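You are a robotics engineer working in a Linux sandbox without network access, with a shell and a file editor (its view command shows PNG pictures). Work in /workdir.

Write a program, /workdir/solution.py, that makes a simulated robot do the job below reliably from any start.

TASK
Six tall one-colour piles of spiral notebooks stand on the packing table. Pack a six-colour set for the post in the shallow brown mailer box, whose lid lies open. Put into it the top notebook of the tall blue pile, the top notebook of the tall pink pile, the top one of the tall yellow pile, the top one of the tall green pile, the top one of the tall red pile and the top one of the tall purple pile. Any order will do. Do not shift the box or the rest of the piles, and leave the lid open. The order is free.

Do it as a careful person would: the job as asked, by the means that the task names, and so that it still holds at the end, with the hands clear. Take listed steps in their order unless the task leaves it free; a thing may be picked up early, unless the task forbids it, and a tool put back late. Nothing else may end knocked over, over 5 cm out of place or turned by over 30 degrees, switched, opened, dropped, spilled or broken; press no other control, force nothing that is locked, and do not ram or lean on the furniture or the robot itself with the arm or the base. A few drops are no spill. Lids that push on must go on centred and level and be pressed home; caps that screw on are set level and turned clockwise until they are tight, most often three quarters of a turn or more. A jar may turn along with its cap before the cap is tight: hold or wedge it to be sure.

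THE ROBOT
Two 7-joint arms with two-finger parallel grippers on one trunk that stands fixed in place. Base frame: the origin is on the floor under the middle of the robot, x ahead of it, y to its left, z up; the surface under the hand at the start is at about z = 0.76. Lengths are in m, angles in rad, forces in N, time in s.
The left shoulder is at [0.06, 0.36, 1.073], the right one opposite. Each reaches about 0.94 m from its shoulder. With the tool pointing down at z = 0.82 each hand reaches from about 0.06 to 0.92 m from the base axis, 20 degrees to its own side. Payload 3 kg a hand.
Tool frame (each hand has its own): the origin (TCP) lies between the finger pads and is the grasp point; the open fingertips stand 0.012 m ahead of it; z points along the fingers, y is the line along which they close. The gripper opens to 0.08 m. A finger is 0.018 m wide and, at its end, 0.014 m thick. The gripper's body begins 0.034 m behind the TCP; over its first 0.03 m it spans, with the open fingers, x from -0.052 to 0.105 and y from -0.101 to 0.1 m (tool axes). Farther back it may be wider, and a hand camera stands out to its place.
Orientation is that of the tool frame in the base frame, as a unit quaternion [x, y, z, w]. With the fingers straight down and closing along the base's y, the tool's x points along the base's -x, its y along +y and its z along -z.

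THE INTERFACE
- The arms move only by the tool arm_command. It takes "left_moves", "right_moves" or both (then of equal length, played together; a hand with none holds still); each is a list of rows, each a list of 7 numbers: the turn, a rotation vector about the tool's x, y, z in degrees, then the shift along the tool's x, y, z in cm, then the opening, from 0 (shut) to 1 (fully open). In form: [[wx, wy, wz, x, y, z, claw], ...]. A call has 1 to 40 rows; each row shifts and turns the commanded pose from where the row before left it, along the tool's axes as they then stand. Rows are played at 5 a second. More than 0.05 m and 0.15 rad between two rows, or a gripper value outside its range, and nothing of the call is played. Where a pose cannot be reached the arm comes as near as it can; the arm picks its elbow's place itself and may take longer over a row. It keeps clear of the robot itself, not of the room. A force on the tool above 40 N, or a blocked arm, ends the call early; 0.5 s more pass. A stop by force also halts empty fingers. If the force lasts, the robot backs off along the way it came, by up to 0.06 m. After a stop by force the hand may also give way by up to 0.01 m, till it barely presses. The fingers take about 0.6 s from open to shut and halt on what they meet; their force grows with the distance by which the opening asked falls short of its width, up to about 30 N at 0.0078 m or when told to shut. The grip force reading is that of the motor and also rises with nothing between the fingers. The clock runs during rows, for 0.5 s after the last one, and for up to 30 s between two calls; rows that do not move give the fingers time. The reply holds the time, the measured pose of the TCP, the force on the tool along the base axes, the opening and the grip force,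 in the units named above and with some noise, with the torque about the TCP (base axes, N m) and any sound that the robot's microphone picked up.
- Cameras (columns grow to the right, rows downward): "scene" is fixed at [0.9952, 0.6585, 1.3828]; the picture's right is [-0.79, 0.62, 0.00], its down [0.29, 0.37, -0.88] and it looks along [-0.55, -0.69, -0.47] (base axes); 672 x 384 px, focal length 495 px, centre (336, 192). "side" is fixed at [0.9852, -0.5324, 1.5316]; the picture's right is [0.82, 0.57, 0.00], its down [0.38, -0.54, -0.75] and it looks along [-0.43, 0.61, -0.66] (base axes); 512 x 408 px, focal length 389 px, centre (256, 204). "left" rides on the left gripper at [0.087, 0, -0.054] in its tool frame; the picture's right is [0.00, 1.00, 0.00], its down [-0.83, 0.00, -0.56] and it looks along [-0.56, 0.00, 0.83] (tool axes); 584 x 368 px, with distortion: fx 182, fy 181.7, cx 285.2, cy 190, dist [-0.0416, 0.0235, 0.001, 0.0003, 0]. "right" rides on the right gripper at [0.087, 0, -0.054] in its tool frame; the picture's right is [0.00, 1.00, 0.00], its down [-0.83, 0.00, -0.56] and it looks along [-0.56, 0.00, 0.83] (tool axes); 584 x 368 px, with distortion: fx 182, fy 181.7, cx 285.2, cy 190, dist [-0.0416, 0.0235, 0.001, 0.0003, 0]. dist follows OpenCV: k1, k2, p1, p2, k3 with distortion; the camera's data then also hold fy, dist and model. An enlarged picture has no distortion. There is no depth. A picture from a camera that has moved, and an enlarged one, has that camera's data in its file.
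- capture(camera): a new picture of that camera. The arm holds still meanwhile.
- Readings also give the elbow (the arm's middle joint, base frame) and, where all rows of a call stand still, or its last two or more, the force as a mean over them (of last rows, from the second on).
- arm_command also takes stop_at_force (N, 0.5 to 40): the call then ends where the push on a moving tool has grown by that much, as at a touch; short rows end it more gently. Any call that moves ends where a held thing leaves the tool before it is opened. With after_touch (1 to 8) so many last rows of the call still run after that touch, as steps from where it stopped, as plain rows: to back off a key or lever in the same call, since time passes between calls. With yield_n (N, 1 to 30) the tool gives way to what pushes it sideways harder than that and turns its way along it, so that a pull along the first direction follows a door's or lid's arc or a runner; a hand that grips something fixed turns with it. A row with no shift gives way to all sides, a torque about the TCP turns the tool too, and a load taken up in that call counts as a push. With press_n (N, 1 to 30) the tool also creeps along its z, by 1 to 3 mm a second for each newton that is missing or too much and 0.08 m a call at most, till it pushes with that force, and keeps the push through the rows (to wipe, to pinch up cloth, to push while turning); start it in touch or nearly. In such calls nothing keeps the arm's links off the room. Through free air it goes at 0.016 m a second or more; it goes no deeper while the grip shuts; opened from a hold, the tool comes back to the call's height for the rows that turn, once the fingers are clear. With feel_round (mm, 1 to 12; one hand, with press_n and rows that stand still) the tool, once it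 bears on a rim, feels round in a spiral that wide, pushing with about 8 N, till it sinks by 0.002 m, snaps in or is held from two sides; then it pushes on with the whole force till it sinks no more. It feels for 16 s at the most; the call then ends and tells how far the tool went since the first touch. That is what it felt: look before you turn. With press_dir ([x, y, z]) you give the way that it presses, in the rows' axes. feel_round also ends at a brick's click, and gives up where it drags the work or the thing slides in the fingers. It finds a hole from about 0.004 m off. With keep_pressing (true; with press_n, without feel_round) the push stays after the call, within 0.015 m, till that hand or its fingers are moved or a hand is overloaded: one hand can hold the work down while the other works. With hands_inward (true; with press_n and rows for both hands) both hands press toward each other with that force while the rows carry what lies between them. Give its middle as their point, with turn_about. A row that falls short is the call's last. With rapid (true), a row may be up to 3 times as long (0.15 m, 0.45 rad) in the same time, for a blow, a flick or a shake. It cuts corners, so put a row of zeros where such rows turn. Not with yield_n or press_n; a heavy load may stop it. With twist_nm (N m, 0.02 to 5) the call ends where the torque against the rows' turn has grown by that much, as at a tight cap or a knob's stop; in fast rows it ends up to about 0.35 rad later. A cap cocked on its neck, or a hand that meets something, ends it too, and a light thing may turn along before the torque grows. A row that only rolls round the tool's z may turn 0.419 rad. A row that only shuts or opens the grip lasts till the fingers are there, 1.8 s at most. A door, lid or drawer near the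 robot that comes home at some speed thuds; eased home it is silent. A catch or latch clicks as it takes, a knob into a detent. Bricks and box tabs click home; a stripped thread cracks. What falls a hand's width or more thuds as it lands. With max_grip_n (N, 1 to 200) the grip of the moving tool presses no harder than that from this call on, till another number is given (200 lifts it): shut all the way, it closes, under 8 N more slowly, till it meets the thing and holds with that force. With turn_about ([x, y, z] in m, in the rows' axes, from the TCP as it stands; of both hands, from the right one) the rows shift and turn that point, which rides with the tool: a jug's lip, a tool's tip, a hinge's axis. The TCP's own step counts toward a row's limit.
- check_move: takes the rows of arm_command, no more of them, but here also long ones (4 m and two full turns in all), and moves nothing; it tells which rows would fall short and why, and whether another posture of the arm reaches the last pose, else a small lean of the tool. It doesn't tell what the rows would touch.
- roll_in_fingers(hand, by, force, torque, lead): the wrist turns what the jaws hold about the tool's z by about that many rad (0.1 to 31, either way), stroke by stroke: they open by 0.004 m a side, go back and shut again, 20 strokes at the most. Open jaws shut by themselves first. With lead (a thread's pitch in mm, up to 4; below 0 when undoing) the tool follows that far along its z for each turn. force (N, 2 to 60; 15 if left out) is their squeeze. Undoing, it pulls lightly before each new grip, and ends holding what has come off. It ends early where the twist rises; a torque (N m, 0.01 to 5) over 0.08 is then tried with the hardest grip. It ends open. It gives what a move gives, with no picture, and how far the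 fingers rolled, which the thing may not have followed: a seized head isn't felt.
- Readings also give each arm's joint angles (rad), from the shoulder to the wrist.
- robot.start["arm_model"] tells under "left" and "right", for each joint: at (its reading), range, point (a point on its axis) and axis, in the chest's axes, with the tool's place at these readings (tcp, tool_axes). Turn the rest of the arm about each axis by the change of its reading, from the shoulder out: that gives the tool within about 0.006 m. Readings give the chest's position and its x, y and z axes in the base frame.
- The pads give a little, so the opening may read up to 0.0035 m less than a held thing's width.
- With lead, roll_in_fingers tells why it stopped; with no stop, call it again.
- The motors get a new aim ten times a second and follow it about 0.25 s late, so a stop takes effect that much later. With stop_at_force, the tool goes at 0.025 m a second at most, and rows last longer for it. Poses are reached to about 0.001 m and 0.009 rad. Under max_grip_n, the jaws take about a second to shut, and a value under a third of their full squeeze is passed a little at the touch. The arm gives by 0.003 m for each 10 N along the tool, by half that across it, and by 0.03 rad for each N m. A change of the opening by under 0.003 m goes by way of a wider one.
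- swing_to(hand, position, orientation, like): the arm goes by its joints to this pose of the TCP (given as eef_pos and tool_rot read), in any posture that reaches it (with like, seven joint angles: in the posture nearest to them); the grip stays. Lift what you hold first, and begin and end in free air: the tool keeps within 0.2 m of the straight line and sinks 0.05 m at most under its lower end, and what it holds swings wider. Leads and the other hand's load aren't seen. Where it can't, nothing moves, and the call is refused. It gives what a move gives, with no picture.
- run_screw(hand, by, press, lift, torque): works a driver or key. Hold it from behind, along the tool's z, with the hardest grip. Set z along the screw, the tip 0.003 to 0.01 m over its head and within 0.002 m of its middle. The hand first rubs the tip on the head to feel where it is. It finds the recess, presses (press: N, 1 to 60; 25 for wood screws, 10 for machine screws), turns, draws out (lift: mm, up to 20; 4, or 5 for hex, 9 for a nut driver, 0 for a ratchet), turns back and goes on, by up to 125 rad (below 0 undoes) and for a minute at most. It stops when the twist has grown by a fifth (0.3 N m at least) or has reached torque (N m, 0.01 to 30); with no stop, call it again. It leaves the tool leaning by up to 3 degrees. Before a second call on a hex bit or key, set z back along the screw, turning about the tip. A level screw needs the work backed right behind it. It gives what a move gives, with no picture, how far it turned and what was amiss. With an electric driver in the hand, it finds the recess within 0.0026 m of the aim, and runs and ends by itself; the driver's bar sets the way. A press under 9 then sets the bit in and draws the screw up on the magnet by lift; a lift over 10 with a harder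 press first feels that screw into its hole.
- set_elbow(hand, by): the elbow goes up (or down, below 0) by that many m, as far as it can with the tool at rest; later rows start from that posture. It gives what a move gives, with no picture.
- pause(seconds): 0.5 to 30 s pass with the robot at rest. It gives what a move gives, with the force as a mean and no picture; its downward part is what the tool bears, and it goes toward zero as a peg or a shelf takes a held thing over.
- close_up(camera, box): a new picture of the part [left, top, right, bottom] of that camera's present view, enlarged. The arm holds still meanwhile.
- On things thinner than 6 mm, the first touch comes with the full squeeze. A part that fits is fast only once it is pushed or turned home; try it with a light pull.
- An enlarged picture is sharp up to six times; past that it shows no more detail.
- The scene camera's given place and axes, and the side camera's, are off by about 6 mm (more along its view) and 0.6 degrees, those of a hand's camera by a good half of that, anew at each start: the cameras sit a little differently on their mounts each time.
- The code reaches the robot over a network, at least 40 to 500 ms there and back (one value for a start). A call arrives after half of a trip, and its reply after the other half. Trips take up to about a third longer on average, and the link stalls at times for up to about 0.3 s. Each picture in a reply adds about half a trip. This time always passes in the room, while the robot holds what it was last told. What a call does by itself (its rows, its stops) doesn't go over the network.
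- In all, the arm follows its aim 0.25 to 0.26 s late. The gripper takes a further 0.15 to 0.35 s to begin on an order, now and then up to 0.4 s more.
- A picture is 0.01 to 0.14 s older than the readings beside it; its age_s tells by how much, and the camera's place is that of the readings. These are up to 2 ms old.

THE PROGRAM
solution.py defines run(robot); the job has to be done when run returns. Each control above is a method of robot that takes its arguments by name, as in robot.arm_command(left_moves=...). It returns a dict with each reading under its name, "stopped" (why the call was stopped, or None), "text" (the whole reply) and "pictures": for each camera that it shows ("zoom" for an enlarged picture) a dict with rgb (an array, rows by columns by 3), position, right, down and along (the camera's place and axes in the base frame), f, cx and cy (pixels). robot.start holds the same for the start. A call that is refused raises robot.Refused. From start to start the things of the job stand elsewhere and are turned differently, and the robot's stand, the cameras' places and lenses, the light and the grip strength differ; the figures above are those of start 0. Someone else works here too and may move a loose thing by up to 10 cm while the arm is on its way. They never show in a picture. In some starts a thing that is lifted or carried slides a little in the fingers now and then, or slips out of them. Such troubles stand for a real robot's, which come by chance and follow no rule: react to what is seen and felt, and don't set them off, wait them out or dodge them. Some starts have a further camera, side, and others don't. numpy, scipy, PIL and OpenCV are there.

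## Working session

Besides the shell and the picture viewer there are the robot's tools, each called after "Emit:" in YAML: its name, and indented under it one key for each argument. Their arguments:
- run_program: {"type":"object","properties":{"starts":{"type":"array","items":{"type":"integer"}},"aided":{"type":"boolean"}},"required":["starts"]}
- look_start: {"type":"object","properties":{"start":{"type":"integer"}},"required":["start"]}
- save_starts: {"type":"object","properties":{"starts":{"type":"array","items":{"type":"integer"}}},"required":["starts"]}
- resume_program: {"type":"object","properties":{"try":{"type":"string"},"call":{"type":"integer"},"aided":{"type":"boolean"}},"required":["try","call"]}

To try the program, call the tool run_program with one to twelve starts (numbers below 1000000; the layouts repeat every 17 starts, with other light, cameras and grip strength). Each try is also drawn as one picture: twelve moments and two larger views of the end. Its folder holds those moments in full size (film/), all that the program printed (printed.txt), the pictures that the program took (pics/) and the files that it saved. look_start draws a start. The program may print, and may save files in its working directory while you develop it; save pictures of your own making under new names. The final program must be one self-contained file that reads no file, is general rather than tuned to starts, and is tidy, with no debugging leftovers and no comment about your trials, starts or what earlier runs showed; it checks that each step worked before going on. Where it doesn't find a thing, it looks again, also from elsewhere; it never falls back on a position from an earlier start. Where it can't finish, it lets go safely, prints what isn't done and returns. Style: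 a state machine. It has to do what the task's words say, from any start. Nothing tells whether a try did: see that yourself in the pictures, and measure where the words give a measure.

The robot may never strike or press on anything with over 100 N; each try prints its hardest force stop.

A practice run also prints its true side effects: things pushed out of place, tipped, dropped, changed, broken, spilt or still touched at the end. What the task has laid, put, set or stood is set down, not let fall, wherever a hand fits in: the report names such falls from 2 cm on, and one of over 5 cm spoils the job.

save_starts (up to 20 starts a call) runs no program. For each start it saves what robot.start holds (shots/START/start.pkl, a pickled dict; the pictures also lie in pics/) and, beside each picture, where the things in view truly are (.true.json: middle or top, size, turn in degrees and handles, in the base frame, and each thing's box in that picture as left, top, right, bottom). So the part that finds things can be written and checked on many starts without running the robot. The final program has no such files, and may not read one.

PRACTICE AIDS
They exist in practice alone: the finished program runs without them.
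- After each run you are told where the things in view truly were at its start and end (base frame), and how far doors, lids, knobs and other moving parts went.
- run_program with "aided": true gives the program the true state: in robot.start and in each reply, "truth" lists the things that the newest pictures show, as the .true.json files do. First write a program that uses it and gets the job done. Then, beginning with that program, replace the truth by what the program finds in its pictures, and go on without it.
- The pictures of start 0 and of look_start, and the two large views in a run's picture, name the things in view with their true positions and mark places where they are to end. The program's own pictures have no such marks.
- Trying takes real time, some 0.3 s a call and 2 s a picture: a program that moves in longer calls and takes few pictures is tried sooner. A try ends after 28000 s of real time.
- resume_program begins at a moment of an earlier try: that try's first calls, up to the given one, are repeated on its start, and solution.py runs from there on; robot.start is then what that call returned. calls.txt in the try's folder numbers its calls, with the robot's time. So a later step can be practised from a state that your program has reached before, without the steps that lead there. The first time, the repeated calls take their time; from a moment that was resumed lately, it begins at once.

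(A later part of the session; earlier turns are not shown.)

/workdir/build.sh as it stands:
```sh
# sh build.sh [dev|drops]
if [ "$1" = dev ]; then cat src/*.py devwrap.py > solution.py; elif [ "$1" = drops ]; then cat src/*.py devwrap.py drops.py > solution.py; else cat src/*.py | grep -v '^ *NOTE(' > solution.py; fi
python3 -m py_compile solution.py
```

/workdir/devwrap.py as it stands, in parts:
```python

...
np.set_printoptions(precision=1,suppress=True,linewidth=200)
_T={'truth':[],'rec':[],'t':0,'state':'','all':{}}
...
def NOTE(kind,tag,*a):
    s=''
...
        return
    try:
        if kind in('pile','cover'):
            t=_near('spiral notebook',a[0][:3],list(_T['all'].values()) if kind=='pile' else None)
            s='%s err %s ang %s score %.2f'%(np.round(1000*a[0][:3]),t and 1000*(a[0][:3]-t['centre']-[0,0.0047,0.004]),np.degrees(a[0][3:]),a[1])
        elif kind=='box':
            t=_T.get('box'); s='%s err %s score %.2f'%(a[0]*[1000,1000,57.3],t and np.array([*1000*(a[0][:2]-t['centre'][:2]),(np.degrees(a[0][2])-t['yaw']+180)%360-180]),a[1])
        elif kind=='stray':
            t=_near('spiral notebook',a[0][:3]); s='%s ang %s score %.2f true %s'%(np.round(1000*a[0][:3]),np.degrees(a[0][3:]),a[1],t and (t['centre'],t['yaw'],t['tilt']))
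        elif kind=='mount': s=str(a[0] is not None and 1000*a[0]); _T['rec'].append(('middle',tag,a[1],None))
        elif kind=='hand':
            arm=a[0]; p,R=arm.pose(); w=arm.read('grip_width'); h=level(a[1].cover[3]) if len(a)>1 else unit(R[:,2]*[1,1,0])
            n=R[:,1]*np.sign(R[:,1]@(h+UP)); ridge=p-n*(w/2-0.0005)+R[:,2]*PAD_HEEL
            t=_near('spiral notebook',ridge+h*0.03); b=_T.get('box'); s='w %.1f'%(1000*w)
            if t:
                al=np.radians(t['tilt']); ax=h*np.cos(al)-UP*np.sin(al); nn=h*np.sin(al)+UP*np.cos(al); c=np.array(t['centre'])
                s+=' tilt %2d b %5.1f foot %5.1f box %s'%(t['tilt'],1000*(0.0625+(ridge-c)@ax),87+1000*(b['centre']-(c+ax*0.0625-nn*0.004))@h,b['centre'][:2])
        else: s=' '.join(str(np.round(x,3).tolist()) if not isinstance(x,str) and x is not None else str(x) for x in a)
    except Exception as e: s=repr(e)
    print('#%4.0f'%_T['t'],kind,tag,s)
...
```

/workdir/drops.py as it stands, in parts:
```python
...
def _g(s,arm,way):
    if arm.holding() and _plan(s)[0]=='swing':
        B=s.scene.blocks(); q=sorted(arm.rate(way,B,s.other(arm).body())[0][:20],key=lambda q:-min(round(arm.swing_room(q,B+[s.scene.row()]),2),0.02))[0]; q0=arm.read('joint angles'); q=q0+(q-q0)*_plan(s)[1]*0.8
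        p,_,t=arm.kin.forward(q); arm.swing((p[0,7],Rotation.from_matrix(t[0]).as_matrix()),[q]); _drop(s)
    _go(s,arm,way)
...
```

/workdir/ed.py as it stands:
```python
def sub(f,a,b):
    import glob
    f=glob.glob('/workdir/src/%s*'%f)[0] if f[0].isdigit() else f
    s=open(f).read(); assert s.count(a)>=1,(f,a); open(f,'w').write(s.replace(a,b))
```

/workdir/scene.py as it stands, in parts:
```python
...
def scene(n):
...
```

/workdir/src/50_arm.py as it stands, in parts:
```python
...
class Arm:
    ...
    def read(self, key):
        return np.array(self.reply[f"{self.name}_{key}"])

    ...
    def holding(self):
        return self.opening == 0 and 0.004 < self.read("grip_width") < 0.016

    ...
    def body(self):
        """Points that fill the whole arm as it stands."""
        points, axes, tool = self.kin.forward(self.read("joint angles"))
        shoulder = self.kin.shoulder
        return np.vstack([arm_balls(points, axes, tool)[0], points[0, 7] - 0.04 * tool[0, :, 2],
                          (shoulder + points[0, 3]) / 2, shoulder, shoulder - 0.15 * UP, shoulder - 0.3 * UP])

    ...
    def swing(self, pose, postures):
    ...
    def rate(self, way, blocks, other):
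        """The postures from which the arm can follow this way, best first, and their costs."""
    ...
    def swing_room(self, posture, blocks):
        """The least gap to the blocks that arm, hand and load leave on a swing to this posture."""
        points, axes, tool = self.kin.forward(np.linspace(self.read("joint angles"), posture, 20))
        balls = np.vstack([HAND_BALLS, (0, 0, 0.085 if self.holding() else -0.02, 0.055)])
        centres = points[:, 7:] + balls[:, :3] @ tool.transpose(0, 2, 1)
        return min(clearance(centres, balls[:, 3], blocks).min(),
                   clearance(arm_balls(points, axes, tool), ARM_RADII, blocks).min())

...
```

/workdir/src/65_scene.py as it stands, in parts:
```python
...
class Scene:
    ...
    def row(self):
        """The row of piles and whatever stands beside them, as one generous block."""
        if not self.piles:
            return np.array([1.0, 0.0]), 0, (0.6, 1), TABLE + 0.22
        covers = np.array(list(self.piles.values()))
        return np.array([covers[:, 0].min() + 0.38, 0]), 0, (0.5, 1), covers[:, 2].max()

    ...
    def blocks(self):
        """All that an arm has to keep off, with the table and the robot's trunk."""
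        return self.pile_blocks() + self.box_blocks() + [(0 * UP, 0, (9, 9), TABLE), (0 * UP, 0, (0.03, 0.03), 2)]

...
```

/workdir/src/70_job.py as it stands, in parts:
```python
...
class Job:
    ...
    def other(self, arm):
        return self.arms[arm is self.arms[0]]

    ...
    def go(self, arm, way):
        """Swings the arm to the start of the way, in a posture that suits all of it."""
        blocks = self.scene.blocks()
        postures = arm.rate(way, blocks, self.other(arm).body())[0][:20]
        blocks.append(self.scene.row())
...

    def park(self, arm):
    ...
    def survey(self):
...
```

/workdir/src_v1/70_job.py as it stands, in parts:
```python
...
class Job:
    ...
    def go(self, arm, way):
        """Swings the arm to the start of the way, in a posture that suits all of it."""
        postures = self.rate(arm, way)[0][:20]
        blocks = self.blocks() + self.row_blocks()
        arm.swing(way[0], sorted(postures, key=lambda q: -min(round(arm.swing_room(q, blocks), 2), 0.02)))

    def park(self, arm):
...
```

View /workdir/runs/030_start10/film.png

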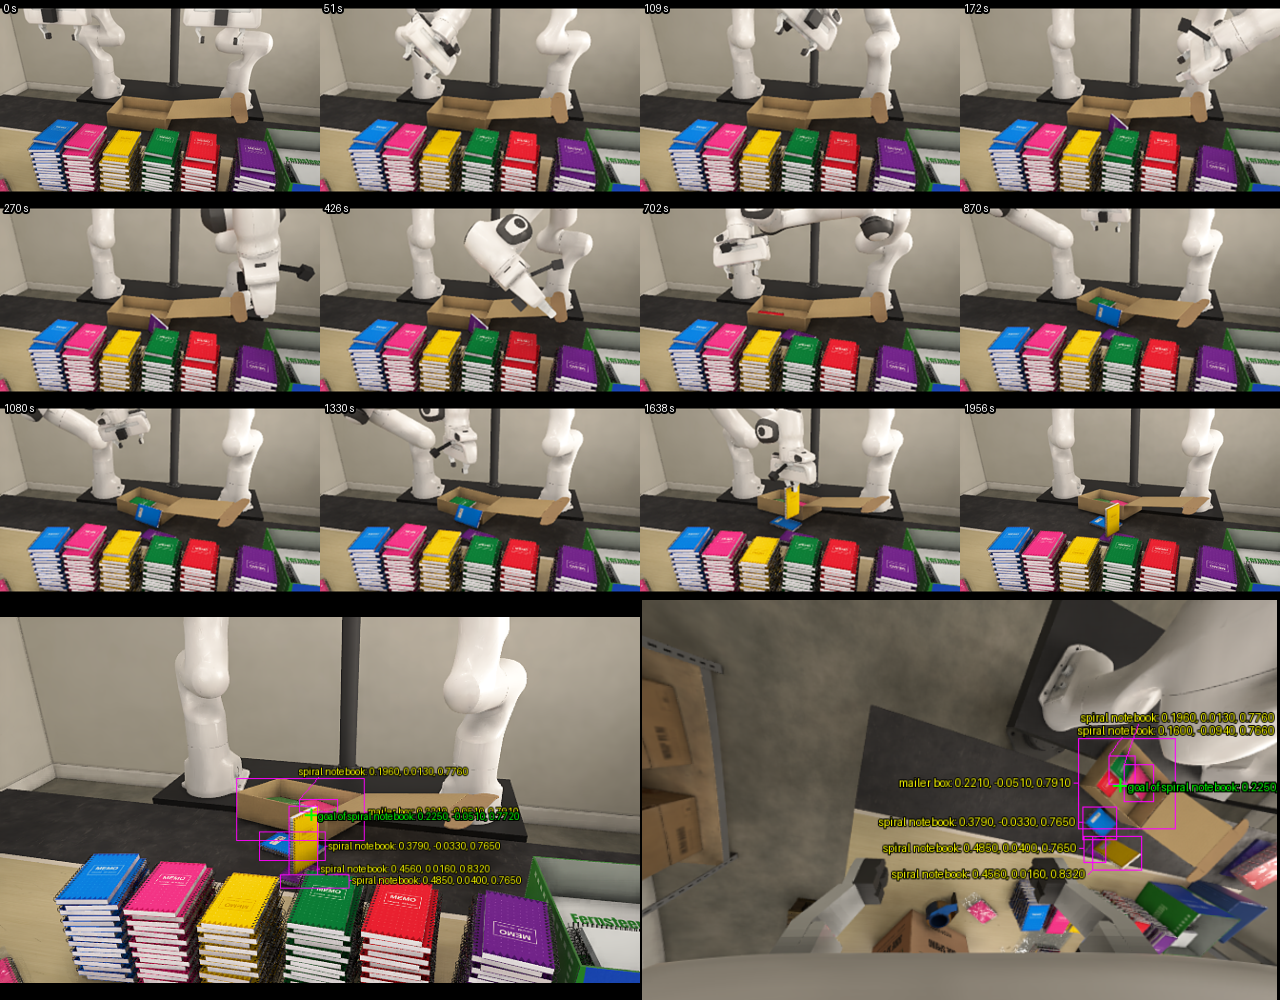

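```bash
cd /workdir && grep -n "unit(" src/*.py | cut -c1-110 && python3 - <<'EOF'
from ed import sub
sub('devwrap.py',"import pickle as _pk\n","import pickle as _pk, warnings as _w, traceback as _tb\n_w.showwarning=lambda m,*a,**k: print('WARN',m,[(f.name,f.lineno) for f in _tb.extract_stack()[-7:-2]])\n")
sub('drops.py',"q=arm.rate(way,s.scene.blocks(),s.other(arm).body())[0][0];","B=s.scene.blocks(); q=sorted(arm.rate(way,B,s.other(arm).body())[0][:20],key=lambda q:-min(round(arm.swing_room(q,B+[s.scene.row()]),2),0.02))[0];")
sub('70',"        arm.swing(way[0], sorted(postures, key=lambda q: -min(round(arm.swing_room(q, blocks), 2), 0.02)))\n",
"        postures = sorted(postures, key=lambda q: -min(round(arm.swing_room(q, blocks), 2), 0.02))\n        NOTE('swing', arm, postures, blocks)\n        arm.swing(way[0], postures)\n")
sub('devwrap.py',"    s=''\n","""    s=''
    if kind=='swing':
        if not len(a[0]): return
        r=tag.swing_room(a[0][0],a[1][:-1]); d=abs(a[0][0]-tag.read('joint angles')).max()
        if r<0.03 or (tag.holding() and d>2): print('#%4.0f swing %s room %.3f turn %.1f %s'%(_T['t'],tag.name,r,d,'held'*bool(tag.holding())))
        return
""")
EOF
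sh build.sh dev
cat > summ.py <<'EOF'
import sys,glob,re,numpy as np
last=sorted(glob.glob('runs/*'))[-1].split('/')[1][:3] if len(sys.argv)<2 else sys.argv[1]
for d in sorted(glob.glob('runs/%s_*'%last),key=lambda d:int(d.split('start')[1])):
    t=open(d+'/printed.txt').read()
    def f(p): return np.array([float(x) for x in re.findall(p,t)] or [np.nan])
    E=[np.abs(np.array(m.split(),float)) for m in re.findall(r' cover .*? err \[(.*?)\]',t)]
    print(d.split('start')[1],'pile %.2f box %.2f hov %.2f tch %.2f cov %.2f ver %.2f'%tuple(f(p).min() for p in (r' pile .*score (\S+)',r'box survey.*score (\S+)',r'box hover.*score (\S+)',r'box touch.*score (\S+)',r' cover .*score (\S+)',r' verify \S+ \S+ (\S+)')),
      'err',np.max(E,0).round(1) if E else '','b %.0f..%.0f low %.0f foot %.0f'%(f(r'hand (?:shut|touch).* b +(\S+)').min(),f(r'hand shut.* b +(\S+)').max(),f(r'hand low.* b +(\S+)').min(),f(r'hand low.* foot +(\S+)').min()),'room %.3f ref %d'%(f(r'swing \S+ room (\S+)').min(),t.count('refused')))
    for l in t.split('\n'):
        if l.strip() and not l.startswith(('#','All six')): print('    ',l[:170])
EOF
```

```text
src/10_geometry.py:16:def unit(v):
src/10_geometry.py:51:        self.axes = np.array([unit(a) for a in model["axis"]]) @ chest.T
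src/40_box.py:34:        rows += [(a + (b - a) * (k + 0.5) / count, unit(b - a), side) for k in range(count)]
src/50_arm.py:32:    along = unit(np.subtract(target, eye))
src/50_arm.py:33:    right = unit(np.cross(level(heading), along))
src/50_arm.py:96:        return shifted(pose, -unit(out) * max(0, np.linalg.norm(out) - np.sqrt(0.71**2 - reac
```

Emit:
run_program:
  starts: [24,25,26,27,28,29,30,31,32,33,34,35]
  aided: true

```text
start 24: the program ran to its end; ended at 486 s after 240 calls; force stops 0; side effects: none; picture: runs/031_start24/film.png
truly, at the start (base frame, m): spiral notebook middle [0.8, 0.252, 0.94], turned 90.0 degrees; mailer box middle [0.472, -0.32, 0.792], turned 36.0 degrees; spiral notebook middle [0.769, 0.122, 0.924], turned 90.0 degrees; spiral notebook middle [0.764, 0.012, 0.916], turned 90.0 degrees; spiral notebook middle [0.765, -0.325, 0.906], turned 90.0 degrees; spiral notebook middle [0.77, -0.222, 0.906], turned 90.0 degrees; spiral notebook middle [0.765, -0.108, 0.896], turned 90.0 degrees; notebook cover middle [0.769, 0.127, 0.928], turned to -0.0 degrees (shut 0.0, open 185.0); notebook cover middle [0.8, 0.257, 0.944], turned to -0.0 degrees (shut 0.0, open 185.0); notebook cover middle [0.794, 0.124, 0.917], turned to -0.0 degrees (shut 0.0, open 185.0); spiral notebook middle [0.793, 0.119, 0.913], turned 86.0 degrees; notebook cover middle [0.793, 0.131, 0.909], turned to -0.0 degrees (shut 0.0, open 185.0); spiral notebook middle [0.794, 0.136, 0.905], turned -94.0 degrees; notebook cover middle [0.764, 0.017, 0.919], turned to -0.0 degrees (shut 0.0, open 185.0); notebook cover middle [0.822, 0.259, 0.935], turned to -0.0 degrees (shut 0.0, open 185.0); stiff spiral notebook middle [0.793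, 0.12, 0.896], turned 88.0 degrees
truly, at the end (base frame, m): spiral notebook middle [0.524, -0.313, 0.769], turned 35.0 degrees; mailer box middle [0.472, -0.32, 0.792], turned 35.0 degrees; spiral notebook middle [0.53, -0.308, 0.779], turned 35.0 degrees; spiral notebook middle [0.526, -0.311, 0.789], turned 35.0 degrees; spiral notebook middle [0.419, -0.329, 0.769], turned -145.0 degrees; spiral notebook middle [0.412, -0.333, 0.779], turned -144.0 degrees; spiral notebook middle [0.417, -0.33, 0.789], turned -144.0 degrees; near ear of the mailer box flap middle [0.197, -0.65, 0.875], turned to -1.3 degrees (shut 95.0, open 0.0)
truly, parts that move: notebook cover turns from 0 (shut) to 185 (open) degrees: -0 at the start, -0 to -0 on the way, -0 at the end; notebook cover turns from 0 (shut) to 185 (open) degrees: -0 at the start, -0 to -0 on the way, -0 at the end; notebook cover turns from 0 (shut) to 185 (open) degrees: -0 at the start, -0 to -0 on the way, -0 at the end; notebook cover turns from 0 (shut) to 185 (open) degrees: -0 at the start, -0 to -0 on the way, -0 at the end; notebook cover turns from 0 (shut) to 185 (open) degrees: -0 at the start, -0 to -0 on the way, -0 at the end; notebook cover turns from 0 (shut) to 185 (open) degrees: -0 at the start, -0 to -0 on the way, -0 at the end; near ear of the mailer box flap turns from 95 (shut) to 0 (open) degrees: -0 at the start, -1.3 to -0 on the way, -1.3 at the end; notebook cover turns from 0 (shut) to 185 (open) degrees: -0 at the start, -0 to -0 on the way, -0 at the end

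start 25: the program ran to its end; ended at 550 s after 240 calls; force stops 0; side effects: none; picture: runs/031_start25/film.png
truly, at the start (base frame, m): spiral notebook middle [0.75, 0.302, 0.94], turned 90.0 degrees; mailer box middle [0.496, 0.086, 0.792], turned 45.0 degrees; spiral notebook middle [0.719, 0.172, 0.924], turned 90.0 degrees; spiral notebook middle [0.714, 0.062, 0.916], turned 90.0 degrees; spiral notebook middle [0.715, -0.275, 0.906], turned 90.0 degrees; spiral notebook middle [0.72, -0.172, 0.906], turned 90.0 degrees; spiral notebook middle [0.715, -0.058, 0.896], turned 90.0 degrees; notebook cover middle [0.719, 0.176, 0.928], turned to -0.0 degrees (shut 0.0, open 185.0); notebook cover middle [0.75, 0.307, 0.944], turned to -0.0 degrees (shut 0.0, open 185.0); notebook cover middle [0.715, -0.27, 0.91], turned to -0.0 degrees (shut 0.0, open 185.0); notebook cover middle [0.72, -0.167, 0.91], turned to -0.0 degrees (shut 0.0, open 185.0); notebook cover middle [0.744, 0.174, 0.917], turned to -0.0 degrees (shut 0.0, open 185.0); spiral notebook middle [0.743, 0.169, 0.913], turned 86.0 degrees; notebook cover middle [0.744, 0.181, 0.909], turned to -0.0 degrees (shut 0.0, open 185.0); spiral notebook middle [0.744, 0.186, 0.905], turned -94.0 degrees; notebook cover middle [0.772, 0.309, 0.935], turned to -0.0 degrees (shut 0.0, open 185.0)
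truly, at the end (base frame, m): spiral notebook middle [0.463, 0.028, 0.769], turned 45.0 degrees; mailer box middle [0.496, 0.086, 0.792], turned 45.0 degrees; spiral notebook middle [0.473, 0.028, 0.779], turned 45.0 degrees; spiral notebook middle [0.471, 0.034, 0.789], turned 44.0 degrees; spiral notebook middle [0.547, 0.103, 0.769], turned 45.0 degrees; spiral notebook middle [0.552, 0.113, 0.779], turned 45.0 degrees; spiral notebook middle [0.55, 0.107, 0.789], turned 45.0 degrees
truly, parts that move: notebook cover turns from 0 (shut) to 185 (open) degrees: -0 at the start, -0 to -0 on the way, -0 at the end; notebook cover turns from 0 (shut) to 185 (open) degrees: -0 at the start, -0 to -0 on the way, -0 at the end; notebook cover turns from 0 (shut) to 185 (open) degrees: -0 at the start, -0 to -0 on the way, -0 at the end; notebook cover turns from 0 (shut) to 185 (open) degrees: -0 at the start, -0 to -0 on the way, -0 at the end; notebook cover turns from 0 (shut) to 185 (open) degrees: -0 at the start, -0 to -0 on the way, -0 at the end; notebook cover turns from 0 (shut) to 185 (open) degrees: -0 at the start, -0 to -0 on the way, -0 at the end; notebook cover turns from 0 (shut) to 185 (open) degrees: -0 at the start, -0 to -0 on the way, -0 at the end; notebook cover turns from 0 (shut) to 185 (open) degrees: -0 at the start, -0 to -0 on the way, -0 at the end

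start 26: the program ran to its end; ended at 475 s after 240 calls; force stops 0; side effects: none; picture: runs/031_start26/film.png
truly, at the start (base frame, m): spiral notebook middle [0.75, 0.302, 0.94], turned 90.0 degrees; mailer box middle [0.418, 0.214, 0.792], turned -60.0 degrees; spiral notebook middle [0.719, 0.172, 0.924], turned 90.0 degrees; spiral notebook middle [0.714, 0.062, 0.916], turned 90.0 degrees; spiral notebook middle [0.715, -0.275, 0.906], turned 90.0 degrees; spiral notebook middle [0.72, -0.172, 0.906], turned 90.0 degrees; spiral notebook middle [0.715, -0.058, 0.896], turned 90.0 degrees; notebook cover middle [0.72, -0.167, 0.91], turned to -0.0 degrees (shut 0.0, open 185.0); notebook cover middle [0.719, 0.176, 0.928], turned to -0.0 degrees (shut 0.0, open 185.0); notebook cover middle [0.715, -0.27, 0.91], turned to -0.0 degrees (shut 0.0, open 185.0); notebook cover middle [0.75, 0.307, 0.944], turned to -0.0 degrees (shut 0.0, open 185.0); notebook cover middle [0.744, -0.164, 0.9], turned to -0.0 degrees (shut 0.0, open 185.0); notebook cover middle [0.744, 0.174, 0.917], turned to -0.0 degrees (shut 0.0, open 185.0); notebook cover middle [0.715, -0.054, 0.9], turned to -0.0 degrees (shut 0.0, open 185.0); spiral notebook middle [0.744, -0.169, 0.896], turned 95.0 degrees; notebook cover middle [0.741, -0.158, 0.891], turned to -0.0 degrees (shut 0.0, open 185.0)
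truly, at the end (base frame, m): spiral notebook middle [0.366, 0.258, 0.769], turned -60.0 degrees; mailer box middle [0.418, 0.214, 0.792], turned -60.0 degrees; spiral notebook middle [0.366, 0.256, 0.78], turned -60.0 degrees; spiral notebook middle [0.371, 0.246, 0.789], turned -60.0 degrees; spiral notebook middle [0.469, 0.174, 0.769], turned 119.0 degrees; spiral notebook middle [0.465, 0.181, 0.779], turned 120.0 degrees; spiral notebook middle [0.468, 0.176, 0.789], turned 120.0 degrees; far ear of the mailer box flap middle [0.301, 0.627, 0.875], turned to -1.3 degrees (shut 95.0, open 0.0); mailer box flap middle [0.21, 0.568, 0.875], turned to -1.3 degrees (shut 100.0, open 0.0)
truly, parts that move: notebook cover turns from 0 (shut) to 185 (open) degrees: -0 at the start, -0 to -0 on the way, -0 at the end; notebook cover turns from 0 (shut) to 185 (open) degrees: -0 at the start, -0 to -0 on the way, -0 at the end; notebook cover turns from 0 (shut) to 185 (open) degrees: -0 at the start, -0 to -0 on the way, -0 at the end; notebook cover turns from 0 (shut) to 185 (open) degrees: -0 at the start, -0 to -0 on the way, -0 at the end; notebook cover turns from 0 (shut) to 185 (open) degrees: -0 at the start, -0 to -0 on the way, -0 at the end; notebook cover turns from 0 (shut) to 185 (open) degrees: -0 at the start, -0 to -0 on the way, -0 at the end; notebook cover turns from 0 (shut) to 185 (open) degrees: -0 at the start, -0 to -0 on the way, -0 at the end; notebook cover turns from 0 (shut) to 185 (open) degrees: -0 at the start, -0 to -0 on the way, -0 at the end

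start 27: the program ran to its end; ended at 505 s after 241 calls; force stops 0; side effects: none; picture: runs/031_start27/film.png
truly, at the start (base frame, m): spiral notebook middle [0.75, 0.352, 0.94], turned 90.0 degrees; mailer box middle [0.333, -0.061, 0.792], turned -91.0 degrees; spiral notebook middle [0.719, 0.222, 0.924], turned 90.0 degrees; spiral notebook middle [0.714, 0.112, 0.916], turned 90.0 degrees; spiral notebook middle [0.715, -0.225, 0.906], turned 90.0 degrees; spiral notebook middle [0.72, -0.122, 0.906], turned 90.0 degrees; spiral notebook middle [0.715, -0.008, 0.896], turned 90.0 degrees; notebook cover middle [0.719, 0.227, 0.928], turned to -0.0 degrees (shut 0.0, open 185.0); far ear of the mailer box flap middle [0.45, 0.352, 0.877], turned to 0.0 degrees (shut 95.0, open 0.0); notebook cover middle [0.714, 0.117, 0.919], turned to -0.0 degrees (shut 0.0, open 185.0); notebook cover middle [0.744, 0.224, 0.917], turned to -0.0 degrees (shut 0.0, open 185.0); spiral notebook middle [0.743, 0.219, 0.913], turned 86.0 degrees; notebook cover middle [0.743, 0.231, 0.909], turned to -0.0 degrees (shut 0.0, open 185.0); spiral notebook middle [0.744, 0.236, 0.905], turned -94.0 degrees; notebook cover middle [0.75, 0.357, 0.944], turned to -0.0 degrees (shut 0.0, open 185.0); stiff spiral notebook middle [0.743, 0.22, 0.896], turned 88.0 degrees
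truly, at the end (base frame, m): spiral notebook middle [0.308, -0.114, 0.769], turned -91.0 degrees; mailer box middle [0.333, -0.061, 0.792], turned -91.0 degrees; spiral notebook middle [0.316, -0.108, 0.779], turned -91.0 degrees; spiral notebook middle [0.308, -0.117, 0.789], turned -91.0 degrees; spiral notebook middle [0.31, 0.001, 0.769], turned -91.0 degrees; spiral notebook middle [0.318, -0.009, 0.779], turned -91.0 degrees; spiral notebook middle [0.31, -0.002, 0.789], turned -91.0 degrees
truly, parts that move: notebook cover turns from 0 (shut) to 185 (open) degrees: -0 at the start, -0 to -0 on the way, -0 at the end; far ear of the mailer box flap turns from 95 (shut) to 0 (open) degrees: 0 at the start, -1.4 to 0 on the way, -1.4 at the end; notebook cover turns from 0 (shut) to 185 (open) degrees: -0 at the start, -0 to -0 on the way, -0 at the end; notebook cover turns from 0 (shut) to 185 (open) degrees: -0 at the start, -0 to -0 on the way, -0 at the end; notebook cover turns from 0 (shut) to 185 (open) degrees: -0 at the start, -0 to -0 on the way, -0 at the end; notebook cover turns from 0 (shut) to 185 (open) degrees: -0 at the start, -0 to -0 on the way, -0 at the end; mailer box lid turns from 0 (shut) to 170 (open) degrees: 170 at the start, 170 to 170 on the way, 170 at the end; mailer box flap turns from 100 (shut) to 0 (open) degrees: 0 at the start, -1.4 to 0 on the way, -1.4 at the end

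start 28: the program ran to its end; ended at 506 s after 240 calls; force stops 0; side effects: none; picture: runs/031_start28/film.png
truly, at the start (base frame, m): spiral notebook middle [0.75, 0.302, 0.94], turned 90.0 degrees; mailer box middle [0.377, -0.105, 0.792], turned 110.0 degrees; spiral notebook middle [0.719, 0.172, 0.924], turned 90.0 degrees; spiral notebook middle [0.714, 0.062, 0.916], turned 90.0 degrees; spiral notebook middle [0.715, -0.275, 0.906], turned 90.0 degrees; spiral notebook middle [0.72, -0.172, 0.906], turned 90.0 degrees; spiral notebook middle [0.715, -0.058, 0.896], turned 90.0 degrees; notebook cover middle [0.715, -0.27, 0.91], turned to -0.0 degrees (shut 0.0, open 185.0); notebook cover middle [0.741, -0.277, 0.9], turned to -0.0 degrees (shut 0.0, open 185.0); notebook cover middle [0.719, 0.176, 0.928], turned to -0.0 degrees (shut 0.0, open 185.0); spiral notebook middle [0.742, -0.281, 0.895], turned 100.0 degrees; notebook cover middle [0.72, -0.167, 0.91], turned to -0.0 degrees (shut 0.0, open 185.0); notebook cover middle [0.741, -0.268, 0.891], turned to -0.0 degrees (shut 0.0, open 185.0); notebook cover middle [0.75, 0.307, 0.944], turned to -0.0 degrees (shut 0.0, open 185.0); spiral notebook middle [0.74, -0.263, 0.887], turned -78.0 degrees; stiff spiral notebook middle [0.743, -0.278, 0.878], turned 100.0 degrees
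truly, at the end (base frame, m): spiral notebook middle [0.371, -0.158, 0.769], turned -70.0 degrees; mailer box middle [0.377, -0.105, 0.792], turned 111.0 degrees; spiral notebook middle [0.374, -0.166, 0.779], turned -70.0 degrees; spiral notebook middle [0.374, -0.167, 0.79], turned -70.0 degrees; spiral notebook middle [0.332, -0.053, 0.769], turned -69.0 degrees; spiral notebook middle [0.334, -0.061, 0.779], turned -70.0 degrees; spiral notebook middle [0.332, -0.055, 0.789], turned -70.0 degrees
truly, parts that move: notebook cover turns from 0 (shut) to 185 (open) degrees: -0 at the start, -0 to -0 on the way, -0 at the end; notebook cover turns from 0 (shut) to 185 (open) degrees: -0 at the start, -0 to -0 on the way, -0 at the end; notebook cover turns from 0 (shut) to 185 (open) degrees: -0 at the start, -0 to -0 on the way, -0 at the end; notebook cover turns from 0 (shut) to 185 (open) degrees: -0 at the start, -0 to -0 on the way, -0 at the end; notebook cover turns from 0 (shut) to 185 (open) degrees: -0 at the start, -0 to -0 on the way, -0 at the end; notebook cover turns from 0 (shut) to 185 (open) degrees: -0 at the start, -0 to -0 on the way, -0 at the end; notebook cover turns from 0 (shut) to 185 (open) degrees: -0 at the start, -0 to -0 on the way, -0 at the end; notebook cover turns from 0 (shut) to 185 (open) degrees: -0 at the start, -0 to -0 on the way, -0 at the end

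start 29: the program ran to its end; ended at 556 s after 241 calls; force stops 0; side effects: none; picture: runs/031_start29/film.png
truly, at the start (base frame, m): spiral notebook middle [0.85, 0.402, 0.94], turned 90.0 degrees; mailer box middle [0.495, -0.024, 0.792], turned -33.0 degrees; spiral notebook middle [0.819, 0.272, 0.924], turned 90.0 degrees; spiral notebook middle [0.814, 0.162, 0.916], turned 90.0 degrees; spiral notebook middle [0.815, -0.175, 0.906], turned 90.0 degrees; spiral notebook middle [0.82, -0.072, 0.906], turned 90.0 degrees; spiral notebook middle [0.815, 0.042, 0.896], turned 90.0 degrees; notebook cover middle [0.819, 0.277, 0.928], turned to -0.0 degrees (shut 0.0, open 185.0); notebook cover middle [0.815, -0.17, 0.91], turned to -0.0 degrees (shut 0.0, open 185.0); notebook cover middle [0.843, 0.274, 0.917], turned to -0.0 degrees (shut 0.0, open 185.0); notebook cover middle [0.85, 0.407, 0.944], turned to -0.0 degrees (shut 0.0, open 185.0); spiral notebook middle [0.843, 0.269, 0.913], turned 86.0 degrees; notebook cover middle [0.814, 0.167, 0.919], turned to -0.0 degrees (shut 0.0, open 185.0); notebook cover middle [0.843, 0.281, 0.909], turned to -0.0 degrees (shut 0.0, open 185.0); spiral notebook middle [0.844, 0.286, 0.905], turned -94.0 degrees; notebook cover middle [0.841, -0.177, 0.9], turned to -0.0 degrees (shut 0.0, open 185.0)
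truly, at the end (base frame, m): spiral notebook middle [0.563, -0.039, 0.769], turned 147.0 degrees; mailer box middle [0.495, -0.024, 0.792], turned -33.0 degrees; spiral notebook middle [0.55, -0.037, 0.779], turned 147.0 degrees; spiral notebook middle [0.558, -0.036, 0.789], turned 147.0 degrees; spiral notebook middle [0.433, -0.012, 0.769], turned -33.0 degrees; spiral notebook middle [0.442, -0.013, 0.779], turned -32.0 degrees; spiral notebook middle [0.436, -0.014, 0.789], turned -33.0 degrees
truly, parts that move: notebook cover turns from 0 (shut) to 185 (open) degrees: -0 at the start, -0 to -0 on the way, -0 at the end; notebook cover turns from 0 (shut) to 185 (open) degrees: -0 at the start, -0 to -0 on the way, -0 at the end; notebook cover turns from 0 (shut) to 185 (open) degrees: -0 at the start, -0 to -0 on the way, -0 at the end; notebook cover turns from 0 (shut) to 185 (open) degrees: -0 at the start, -0 to -0 on the way, -0 at the end; notebook cover turns from 0 (shut) to 185 (open) degrees: -0 at the start, -0 to -0 on the way, -0 at the end; notebook cover turns from 0 (shut) to 185 (open) degrees: -0 at the start, -0 to -0 on the way, -0 at the end; notebook cover turns from 0 (shut) to 185 (open) degrees: -0 at the start, -0 to -0 on the way, -0 at the end; mailer box lid turns from 0 (shut) to 170 (open) degrees: 170 at the start, 170 to 170 on the way, 170 at the end

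start 30: the program ran to its end; ended at 477 s after 242 calls; force stops 0; side effects: none; picture: runs/031_start30/film.png
truly, at the start (base frame, m): spiral notebook middle [0.9, 0.252, 0.94], turned 90.0 degrees; mailer box middle [0.518, 0.036, 0.792], turned 31.0 degrees; spiral notebook middle [0.869, 0.122, 0.924], turned 90.0 degrees; spiral notebook middle [0.864, 0.012, 0.916], turned 90.0 degrees; spiral notebook middle [0.865, -0.325, 0.906], turned 90.0 degrees; spiral notebook middle [0.87, -0.222, 0.906], turned 90.0 degrees; spiral notebook middle [0.865, -0.108, 0.896], turned 90.0 degrees; wrapped exercise book pack middle [0.523, 0.775, 0.786], turned -110.0 degrees; exercise book middle [0.52, 0.73, 0.764], turned 90.0 degrees; near ear of the mailer box flap middle [0.217, -0.271, 0.877], turned to 0.0 degrees (shut 95.0, open 0.0); mailer box lid middle [0.299, -0.095, 0.849], turned to 170.0 degrees (shut 0.0, open 170.0)
truly, at the end (base frame, m): spiral notebook middle [0.465, 0.033, 0.769], turned -149.0 degrees; mailer box middle [0.518, 0.036, 0.792], turned 31.0 degrees; spiral notebook middle [0.46, 0.025, 0.779], turned -149.0 degrees; spiral notebook middle [0.463, 0.032, 0.789], turned -149.0 degrees; spiral notebook middle [0.558, 0.089, 0.769], turned -149.0 degrees; spiral notebook middle [0.551, 0.084, 0.779], turned -149.0 degrees; spiral notebook middle [0.556, 0.087, 0.789], turned -149.0 degrees
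truly, parts that move: near ear of the mailer box flap turns from 95 (shut) to 0 (open) degrees: 0 at the start, -1.3 to 0 on the way, -1.3 at the end; mailer box lid turns from 0 (shut) to 170 (open) degrees: 170 at the start, 170 to 170 on the way, 170 at the end; notebook cover turns from 0 (shut) to 185 (open) degrees: -0 at the start, -0 to -0 on the way, -0 at the end; notebook cover turns from 0 (shut) to 185 (open) degrees: -0 at the start, -0 to -0 on the way, -0 at the end; notebook cover turns from 0 (shut) to 185 (open) degrees: -0 at the start, -0 to -0 on the way, -0 at the end; notebook cover turns from 0 (shut) to 185 (open) degrees: -0 at the start, -0 to -0 on the way, -0 at the end; notebook cover turns from 0 (shut) to 185 (open) degrees: -0 at the start, -0 to -0 on the way, -0 at the end; notebook cover turns from 0 (shut) to 185 (open) degrees: -0 at the start, -0 to -0 on the way, -0 at the end

start 31: the program ran to its end; ended at 480 s after 240 calls; force stops 0; side effects: none; picture: runs/031_start31/film.png
truly, at the start (base frame, m): spiral notebook middle [0.75, 0.252, 0.94], turned 90.0 degrees; mailer box middle [0.33, -0.308, 0.792], turned -91.0 degrees; spiral notebook middle [0.719, 0.122, 0.924], turned 90.0 degrees; spiral notebook middle [0.714, 0.012, 0.916], turned 90.0 degrees; spiral notebook middle [0.715, -0.325, 0.906], turned 90.0 degrees; spiral notebook middle [0.72, -0.222, 0.906], turned 90.0 degrees; spiral notebook middle [0.715, -0.108, 0.896], turned 90.0 degrees; far ear of the mailer box flap middle [0.447, 0.105, 0.877], turned to 0.0 degrees (shut 95.0, open 0.0); notebook cover middle [0.719, 0.126, 0.928], turned to -0.0 degrees (shut 0.0, open 185.0); mailer box flap middle [0.338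, 0.102, 0.876], turned to 0.0 degrees (shut 100.0, open 0.0); notebook cover middle [0.714, 0.017, 0.919], turned to -0.0 degrees (shut 0.0, open 185.0); notebook cover middle [0.744, 0.124, 0.917], turned to -0.0 degrees (shut 0.0, open 185.0); spiral notebook middle [0.743, 0.119, 0.913], turned 86.0 degrees; notebook cover middle [0.744, 0.131, 0.909], turned to -0.0 degrees (shut 0.0, open 185.0); spiral notebook middle [0.744, 0.136, 0.905], turned -94.0 degrees; notebook cover middle [0.735, 0.017, 0.909], turned to -0.0 degrees (shut 0.0, open 185.0)
truly, at the end (base frame, m): spiral notebook middle [0.307, -0.243, 0.769], turned -92.0 degrees; mailer box middle [0.33, -0.308, 0.792], turned -91.0 degrees; spiral notebook middle [0.307, -0.251, 0.779], turned -91.0 degrees; spiral notebook middle [0.307, -0.246, 0.789], turned -91.0 degrees; spiral notebook middle [0.31, -0.362, 0.769], turned -91.0 degrees; spiral notebook middle [0.305, -0.37, 0.779], turned -92.0 degrees; spiral notebook middle [0.305, -0.364, 0.789], turned -92.0 degrees
truly, parts that move: far ear of the mailer box flap turns from 95 (shut) to 0 (open) degrees: 0 at the start, -0.6 to 0 on the way, -0.6 at the end; notebook cover turns from 0 (shut) to 185 (open) degrees: -0 at the start, -0 to -0 on the way, -0 at the end; mailer box flap turns from 100 (shut) to 0 (open) degrees: 0 at the start, -1.2 to 0 on the way, -1.2 at the end; notebook cover turns from 0 (shut) to 185 (open) degrees: -0 at the start, -0 to -0 on the way, -0 at the end; notebook cover turns from 0 (shut) to 185 (open) degrees: -0 at the start, -0 to -0 on the way, -0 at the end; notebook cover turns from 0 (shut) to 185 (open) degrees: -0 at the start, -0 to -0 on the way, -0 at the end; notebook cover turns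 from 0 (shut) to 185 (open) degrees: -0 at the start, -0 to -0 on the way, -0 at the end; near ear of the mailer box flap turns from 95 (shut) to 0 (open) degrees: 0 at the start, -0.6 to 0 on the way, -0.6 at the end

start 32: the program ran to its end; ended at 509 s after 240 calls; force stops 0; side effects: none; picture: runs/031_start32/film.png
truly, at the start (base frame, m): spiral notebook middle [0.8, 0.302, 0.94], turned 90.0 degrees; mailer box middle [0.399, -0.322, 0.792], turned 55.0 degrees; spiral notebook middle [0.769, 0.172, 0.924], turned 90.0 degrees; spiral notebook middle [0.764, 0.062, 0.916], turned 90.0 degrees; spiral notebook middle [0.765, -0.275, 0.906], turned 90.0 degrees; spiral notebook middle [0.77, -0.172, 0.906], turned 90.0 degrees; spiral notebook middle [0.765, -0.058, 0.896], turned 90.0 degrees; notebook cover middle [0.769, 0.177, 0.928], turned to -0.0 degrees (shut 0.0, open 185.0); notebook cover middle [0.794, 0.174, 0.917], turned to -0.0 degrees (shut 0.0, open 185.0); spiral notebook middle [0.793, 0.169, 0.913], turned 86.0 degrees; notebook cover middle [0.8, 0.307, 0.944], turned to -0.0 degrees (shut 0.0, open 185.0); notebook cover middle [0.793, 0.181, 0.909], turned to -0.0 degrees (shut 0.0, open 185.0); notebook cover middle [0.764, 0.067, 0.919], turned to -0.0 degrees (shut 0.0, open 185.0); spiral notebook middle [0.794, 0.186, 0.905], turned -94.0 degrees; stiff spiral notebook middle [0.793, 0.17, 0.896], turned 88.0 degrees; stiff spiral notebook middle [0.796, 0.186, 0.887], turned -94.0 degrees
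truly, at the end (base frame, m): spiral notebook middle [0.384, -0.384, 0.769], turned 55.0 degrees; mailer box middle [0.399, -0.322, 0.792], turned 55.0 degrees; spiral notebook middle [0.384, -0.375, 0.779], turned 55.0 degrees; spiral notebook middle [0.385, -0.383, 0.789], turned 55.0 degrees; spiral notebook middle [0.416, -0.258, 0.769], turned -126.0 degrees; spiral notebook middle [0.414, -0.267, 0.779], turned -126.0 degrees; spiral notebook middle [0.416, -0.257, 0.789], turned -126.0 degrees; near ear of the mailer box flap middle [0.248, -0.724, 0.875], turned to -1.4 degrees (shut 95.0, open 0.0); mailer box flap middle [0.163, -0.657, 0.875], turned to -1.5 degrees (shut 100.0, open 0.0)
truly, parts that move: notebook cover turns from 0 (shut) to 185 (open) degrees: -0 at the start, -0 to -0 on the way, -0 at the end; notebook cover turns from 0 (shut) to 185 (open) degrees: -0 at the start, -0 to -0 on the way, -0 at the end; notebook cover turns from 0 (shut) to 185 (open) degrees: -0 at the start, -0 to -0 on the way, -0 at the end; notebook cover turns from 0 (shut) to 185 (open) degrees: -0 at the start, -0 to -0 on the way, -0 at the end; notebook cover turns from 0 (shut) to 185 (open) degrees: -0 at the start, -0 to -0 on the way, -0 at the end; mailer box flap turns from 100 (shut) to 0 (open) degrees: 0 at the start, -1.5 to 0 on the way, -1.5 at the end; near ear of the mailer box flap turns from 95 (shut) to 0 (open) degrees: 0 at the start, -1.4 to 0 on the way, -1.4 at the end; notebook cover turns from 0 (shut) to 185 (open) degrees: -0 at the start, -0 to -0 on the way, -0 at the end

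start 33: the program ran to its end; ended at 474 s after 241 calls; force stops 0; side effects: none; picture: runs/031_start33/film.png
truly, at the start (base frame, m): spiral notebook middle [0.95, 0.302, 0.94], turned 90.0 degrees; mailer box middle [0.584, -0.212, 0.792], turned 11.0 degrees; spiral notebook middle [0.919, 0.172, 0.924], turned 90.0 degrees; spiral notebook middle [0.914, 0.062, 0.916], turned 90.0 degrees; spiral notebook middle [0.915, -0.275, 0.906], turned 90.0 degrees; spiral notebook middle [0.92, -0.172, 0.906], turned 90.0 degrees; spiral notebook middle [0.915, -0.058, 0.896], turned 90.0 degrees; notebook cover middle [0.915, -0.27, 0.91], turned to -0.0 degrees (shut 0.0, open 185.0); notebook cover middle [0.92, -0.167, 0.91], turned to -0.0 degrees (shut 0.0, open 185.0); notebook cover middle [0.941, -0.276, 0.9], turned to -0.0 degrees (shut 0.0, open 185.0); spiral notebook middle [0.942, -0.281, 0.895], turned 100.0 degrees; notebook cover middle [0.941, -0.267, 0.891], turned to -0.0 degrees (shut 0.0, open 185.0); spiral notebook middle [0.94, -0.263, 0.887], turned -78.0 degrees; notebook cover middle [0.944, -0.164, 0.9], turned to -0.0 degrees (shut 0.0, open 185.0); stiff spiral notebook middle [0.943, -0.278, 0.878], turned 100.0 degrees; spiral notebook middle [0.944, -0.168, 0.896], turned 95.0 degrees
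truly, at the end (base frame, m): spiral notebook middle [0.525, -0.248, 0.769], turned 10.0 degrees; mailer box middle [0.584, -0.212, 0.792], turned 11.0 degrees; spiral notebook middle [0.533, -0.246, 0.779], turned 11.0 degrees; spiral notebook middle [0.527, -0.247, 0.789], turned 11.0 degrees; spiral notebook middle [0.642, -0.177, 0.769], turned -169.0 degrees; spiral notebook middle [0.643, -0.176, 0.78], turned -169.0 degrees; spiral notebook middle [0.631, -0.178, 0.789], turned -169.0 degrees
truly, parts that move: notebook cover turns from 0 (shut) to 185 (open) degrees: -0 at the start, -0 to -0 on the way, -0 at the end; notebook cover turns from 0 (shut) to 185 (open) degrees: -0 at the start, -0 to -0 on the way, -0 at the end; notebook cover turns from 0 (shut) to 185 (open) degrees: -0 at the start, -0 to -0 on the way, -0 at the end; notebook cover turns from 0 (shut) to 185 (open) degrees: -0 at the start, -0 to -0 on the way, -0 at the end; notebook cover turns from 0 (shut) to 185 (open) degrees: -0 at the start, -0 to -0 on the way, -0 at the end; notebook cover turns from 0 (shut) to 185 (open) degrees: -0 at the start, -0 to -0 on the way, -0 at the end; notebook cover turns from 0 (shut) to 185 (open) degrees: -0 at the start, -0 to -0 on the way, -0 at the end; notebook cover turns from 0 (shut) to 185 (open) degrees: -0 at the start, -0 to -0 on the way, -0 at the end

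start 34: the program ran to its end; ended at 480 s after 240 calls; force stops 0; side effects: none; picture: runs/031_start34/film.png
truly, at the start (base frame, m): spiral notebook middle [0.75, 0.302, 0.94], turned 90.0 degrees; mailer box middle [0.332, 0.135, 0.792], turned 122.0 degrees; spiral notebook middle [0.719, 0.172, 0.924], turned 90.0 degrees; spiral notebook middle [0.714, 0.062, 0.916], turned 90.0 degrees; spiral notebook middle [0.715, -0.275, 0.906], turned 90.0 degrees; spiral notebook middle [0.72, -0.172, 0.906], turned 90.0 degrees; spiral notebook middle [0.715, -0.058, 0.896], turned 90.0 degrees; notebook cover middle [0.715, -0.27, 0.91], turned to -0.0 degrees (shut 0.0, open 185.0); notebook cover middle [0.741, -0.277, 0.9], turned to -0.0 degrees (shut 0.0, open 185.0); spiral notebook middle [0.742, -0.281, 0.895], turned 100.0 degrees; notebook cover middle [0.741, -0.268, 0.891], turned to -0.0 degrees (shut 0.0, open 185.0); notebook cover middle [0.72, -0.167, 0.91], turned to -0.0 degrees (shut 0.0, open 185.0); spiral notebook middle [0.74, -0.263, 0.887], turned -78.0 degrees; mailer box flap middle [0.548, -0.213, 0.876], turned to 0.0 degrees (shut 100.0, open 0.0); stiff spiral notebook middle [0.743, -0.278, 0.878], turned 100.0 degrees; near ear of the mailer box flap middle [0.643, -0.161, 0.877], turned to 0.0 degrees (shut 95.0, open 0.0)
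truly, at the end (base frame, m): spiral notebook middle [0.338, 0.08, 0.769], turned -58.0 degrees; mailer box middle [0.331, 0.134, 0.792], turned 122.0 degrees; spiral notebook middle [0.346, 0.075, 0.779], turned -57.0 degrees; spiral notebook middle [0.339, 0.077, 0.789], turned -57.0 degrees; spiral notebook middle [0.278, 0.176, 0.769], turned -58.0 degrees; spiral notebook middle [0.282, 0.168, 0.779], turned -58.0 degrees; spiral notebook middle [0.28, 0.174, 0.789], turned -58.0 degrees
truly, parts that move: notebook cover turns from 0 (shut) to 185 (open) degrees: -0 at the start, -0 to -0 on the way, -0 at the end; notebook cover turns from 0 (shut) to 185 (open) degrees: -0 at the start, -0 to -0 on the way, -0 at the end; notebook cover turns from 0 (shut) to 185 (open) degrees: -0 at the start, -0 to -0 on the way, -0 at the end; notebook cover turns from 0 (shut) to 185 (open) degrees: -0 at the start, -0 to -0 on the way, -0 at the end; mailer box flap turns from 100 (shut) to 0 (open) degrees: 0 at the start, -7.5 to 0 on the way, -7.5 at the end; near ear of the mailer box flap turns from 95 (shut) to 0 (open) degrees: 0 at the start, -3.5 to 0 on the way, -3.5 at the end; notebook cover turns from 0 (shut) to 185 (open) degrees: -0 at the start, -0 to -0 on the way, -0 at the end; notebook cover turns from 0 (shut) to 185 (open) degrees: -0 at the start, -0 to -0 on the way, -0 at the end

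start 35: the program ran to its end; ended at 472 s after 251 calls; force stops 0; side effects: none; picture: runs/031_start35/film.png
truly, at the start (base frame, m): spiral notebook middle [0.9, 0.252, 0.94], turned 90.0 degrees; mailer box middle [0.543, 0.193, 0.792], turned 57.0 degrees; spiral notebook middle [0.869, 0.122, 0.924], turned 90.0 degrees; spiral notebook middle [0.864, 0.012, 0.916], turned 90.0 degrees; spiral notebook middle [0.865, -0.325, 0.906], turned 90.0 degrees; spiral notebook middle [0.87, -0.222, 0.906], turned 90.0 degrees; spiral notebook middle [0.865, -0.108, 0.896], turned 90.0 degrees; near ear of the mailer box flap middle [0.407, -0.214, 0.877], turned to 0.0 degrees (shut 95.0, open 0.0); mailer box flap middle [0.319, -0.15, 0.876], turned to 0.0 degrees (shut 100.0, open 0.0); mailer box lid middle [0.403, -0.02, 0.849], turned to 170.0 degrees (shut 0.0, open 170.0); far ear of the mailer box flap middle [0.225, -0.095, 0.877], turned to 0.0 degrees (shut 95.0, open 0.0)
truly, at the end (base frame, m): spiral notebook middle [0.558, 0.261, 0.769], turned -123.0 degrees; mailer box middle [0.542, 0.194, 0.792], turned 57.0 degrees; spiral notebook middle [0.553, 0.254, 0.779], turned -123.0 degrees; spiral notebook middle [0.556, 0.256, 0.79], turned -125.0 degrees; spiral notebook middle [0.498, 0.168, 0.769], turned -123.0 degrees; spiral notebook middle [0.492, 0.161, 0.779], turned -123.0 degrees; spiral notebook middle [0.496, 0.166, 0.789], turned -123.0 degrees
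truly, parts that move: near ear of the mailer box flap turns from 95 (shut) to 0 (open) degrees: 0 at the start, -0.6 to 0 on the way, -0.6 at the end; mailer box flap turns from 100 (shut) to 0 (open) degrees: 0 at the start, -0.6 to 0 on the way, -0.6 at the end; mailer box lid turns from 0 (shut) to 170 (open) degrees: 170 at the start, 170 to 170 on the way, 170 at the end; far ear of the mailer box flap turns from 95 (shut) to 0 (open) degrees: 0 at the start, -0.6 to 0 on the way, -0.6 at the end; notebook cover turns from 0 (shut) to 185 (open) degrees: -0 at the start, -0 to -0 on the way, -0 at the end; notebook cover turns from 0 (shut) to 185 (open) degrees: -0 at the start, -0 to -0 on the way, -0 at the end; notebook cover turns from 0 (shut) to 185 (open) degrees: -0 at the start, -0 to -0 on the way, -0 at the end; notebook cover turns from 0 (shut) to 185 (open) degrees: -0 at the start, -0 to -0 on the way, -0 at the end
```

```bash
cd /workdir && python3 summ.py | uniq -c | cut -c6- | head -60
```

```text
 1 24 pile 0.62 box 0.52 hov 0.61 tch 0.39 cov 0.80 ver 0.91 err [1.4 2.6 1. ] b 1..8 low 3 foot 2 room 0.030 ref 0
 1 25 pile 0.68 box 0.49 hov 0.55 tch 0.33 cov 0.77 ver 0.95 err [0.8 3.6 1.6] b 5..8 low 4 foot 2 room nan ref 0
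 1 26 pile 0.62 box 0.48 hov 0.58 tch 0.44 cov 0.78 ver 0.89 err [1.1 2.3 1.9] b 3..8 low 4 foot 2 room 0.015 ref 0
 1 27 pile 0.59 box 0.50 hov 0.60 tch 0.41 cov 0.78 ver 0.89 err [1.2 2.  2.1] b 5..8 low 3 foot 2 room 0.065 ref 1
 1 28 pile 0.70 box 0.49 hov 0.61 tch 0.43 cov 0.79 ver 0.92 err [0.9 3.7 1.9] b 4..6 low 3 foot 2 room 0.057 ref 0
 1 29 pile 0.51 box 0.56 hov 0.62 tch 0.37 cov 0.80 ver 0.70 err [1.1 2.9 1.5] b 5..8 low 5 foot 2 room nan ref 1
 1 30 pile 0.68 box 0.55 hov 0.59 tch 0.41 cov 0.78 ver 0.93 err [1.4 3.  1. ] b 5..9 low 4 foot 2 room 0.060 ref 2
 1 31 pile 0.66 box 0.49 hov 0.61 tch 0.40 cov 0.76 ver 0.93 err [1.4 3.5 1.9] b 2..8 low 4 foot 2 room 0.024 ref 0
 1 32 pile 0.72 box 0.54 hov 0.57 tch 0.44 cov 0.78 ver 0.92 err [0.9 1.8 1.1] b 5..7 low 3 foot 2 room 0.014 ref 0
 1 33 pile 0.64 box 0.51 hov 0.59 tch 0.41 cov 0.80 ver 0.94 err [0.8 1.7 1.5] b 4..8 low 3 foot 2 room nan ref 1
 1 34 pile 0.65 box 0.49 hov 0.63 tch 0.46 cov 0.79 ver 0.93 err [0.8 2.3 0.9] b 4..7 low 6 foot 2 room 0.060 ref 0
 1 35 pile 0.71 box 0.53 hov 0.62 tch 0.38 cov 0.79 ver 0.93 err [1.  1.6 1.5] b 5..7 low 4 foot 2 room 0.048 ref 11
```

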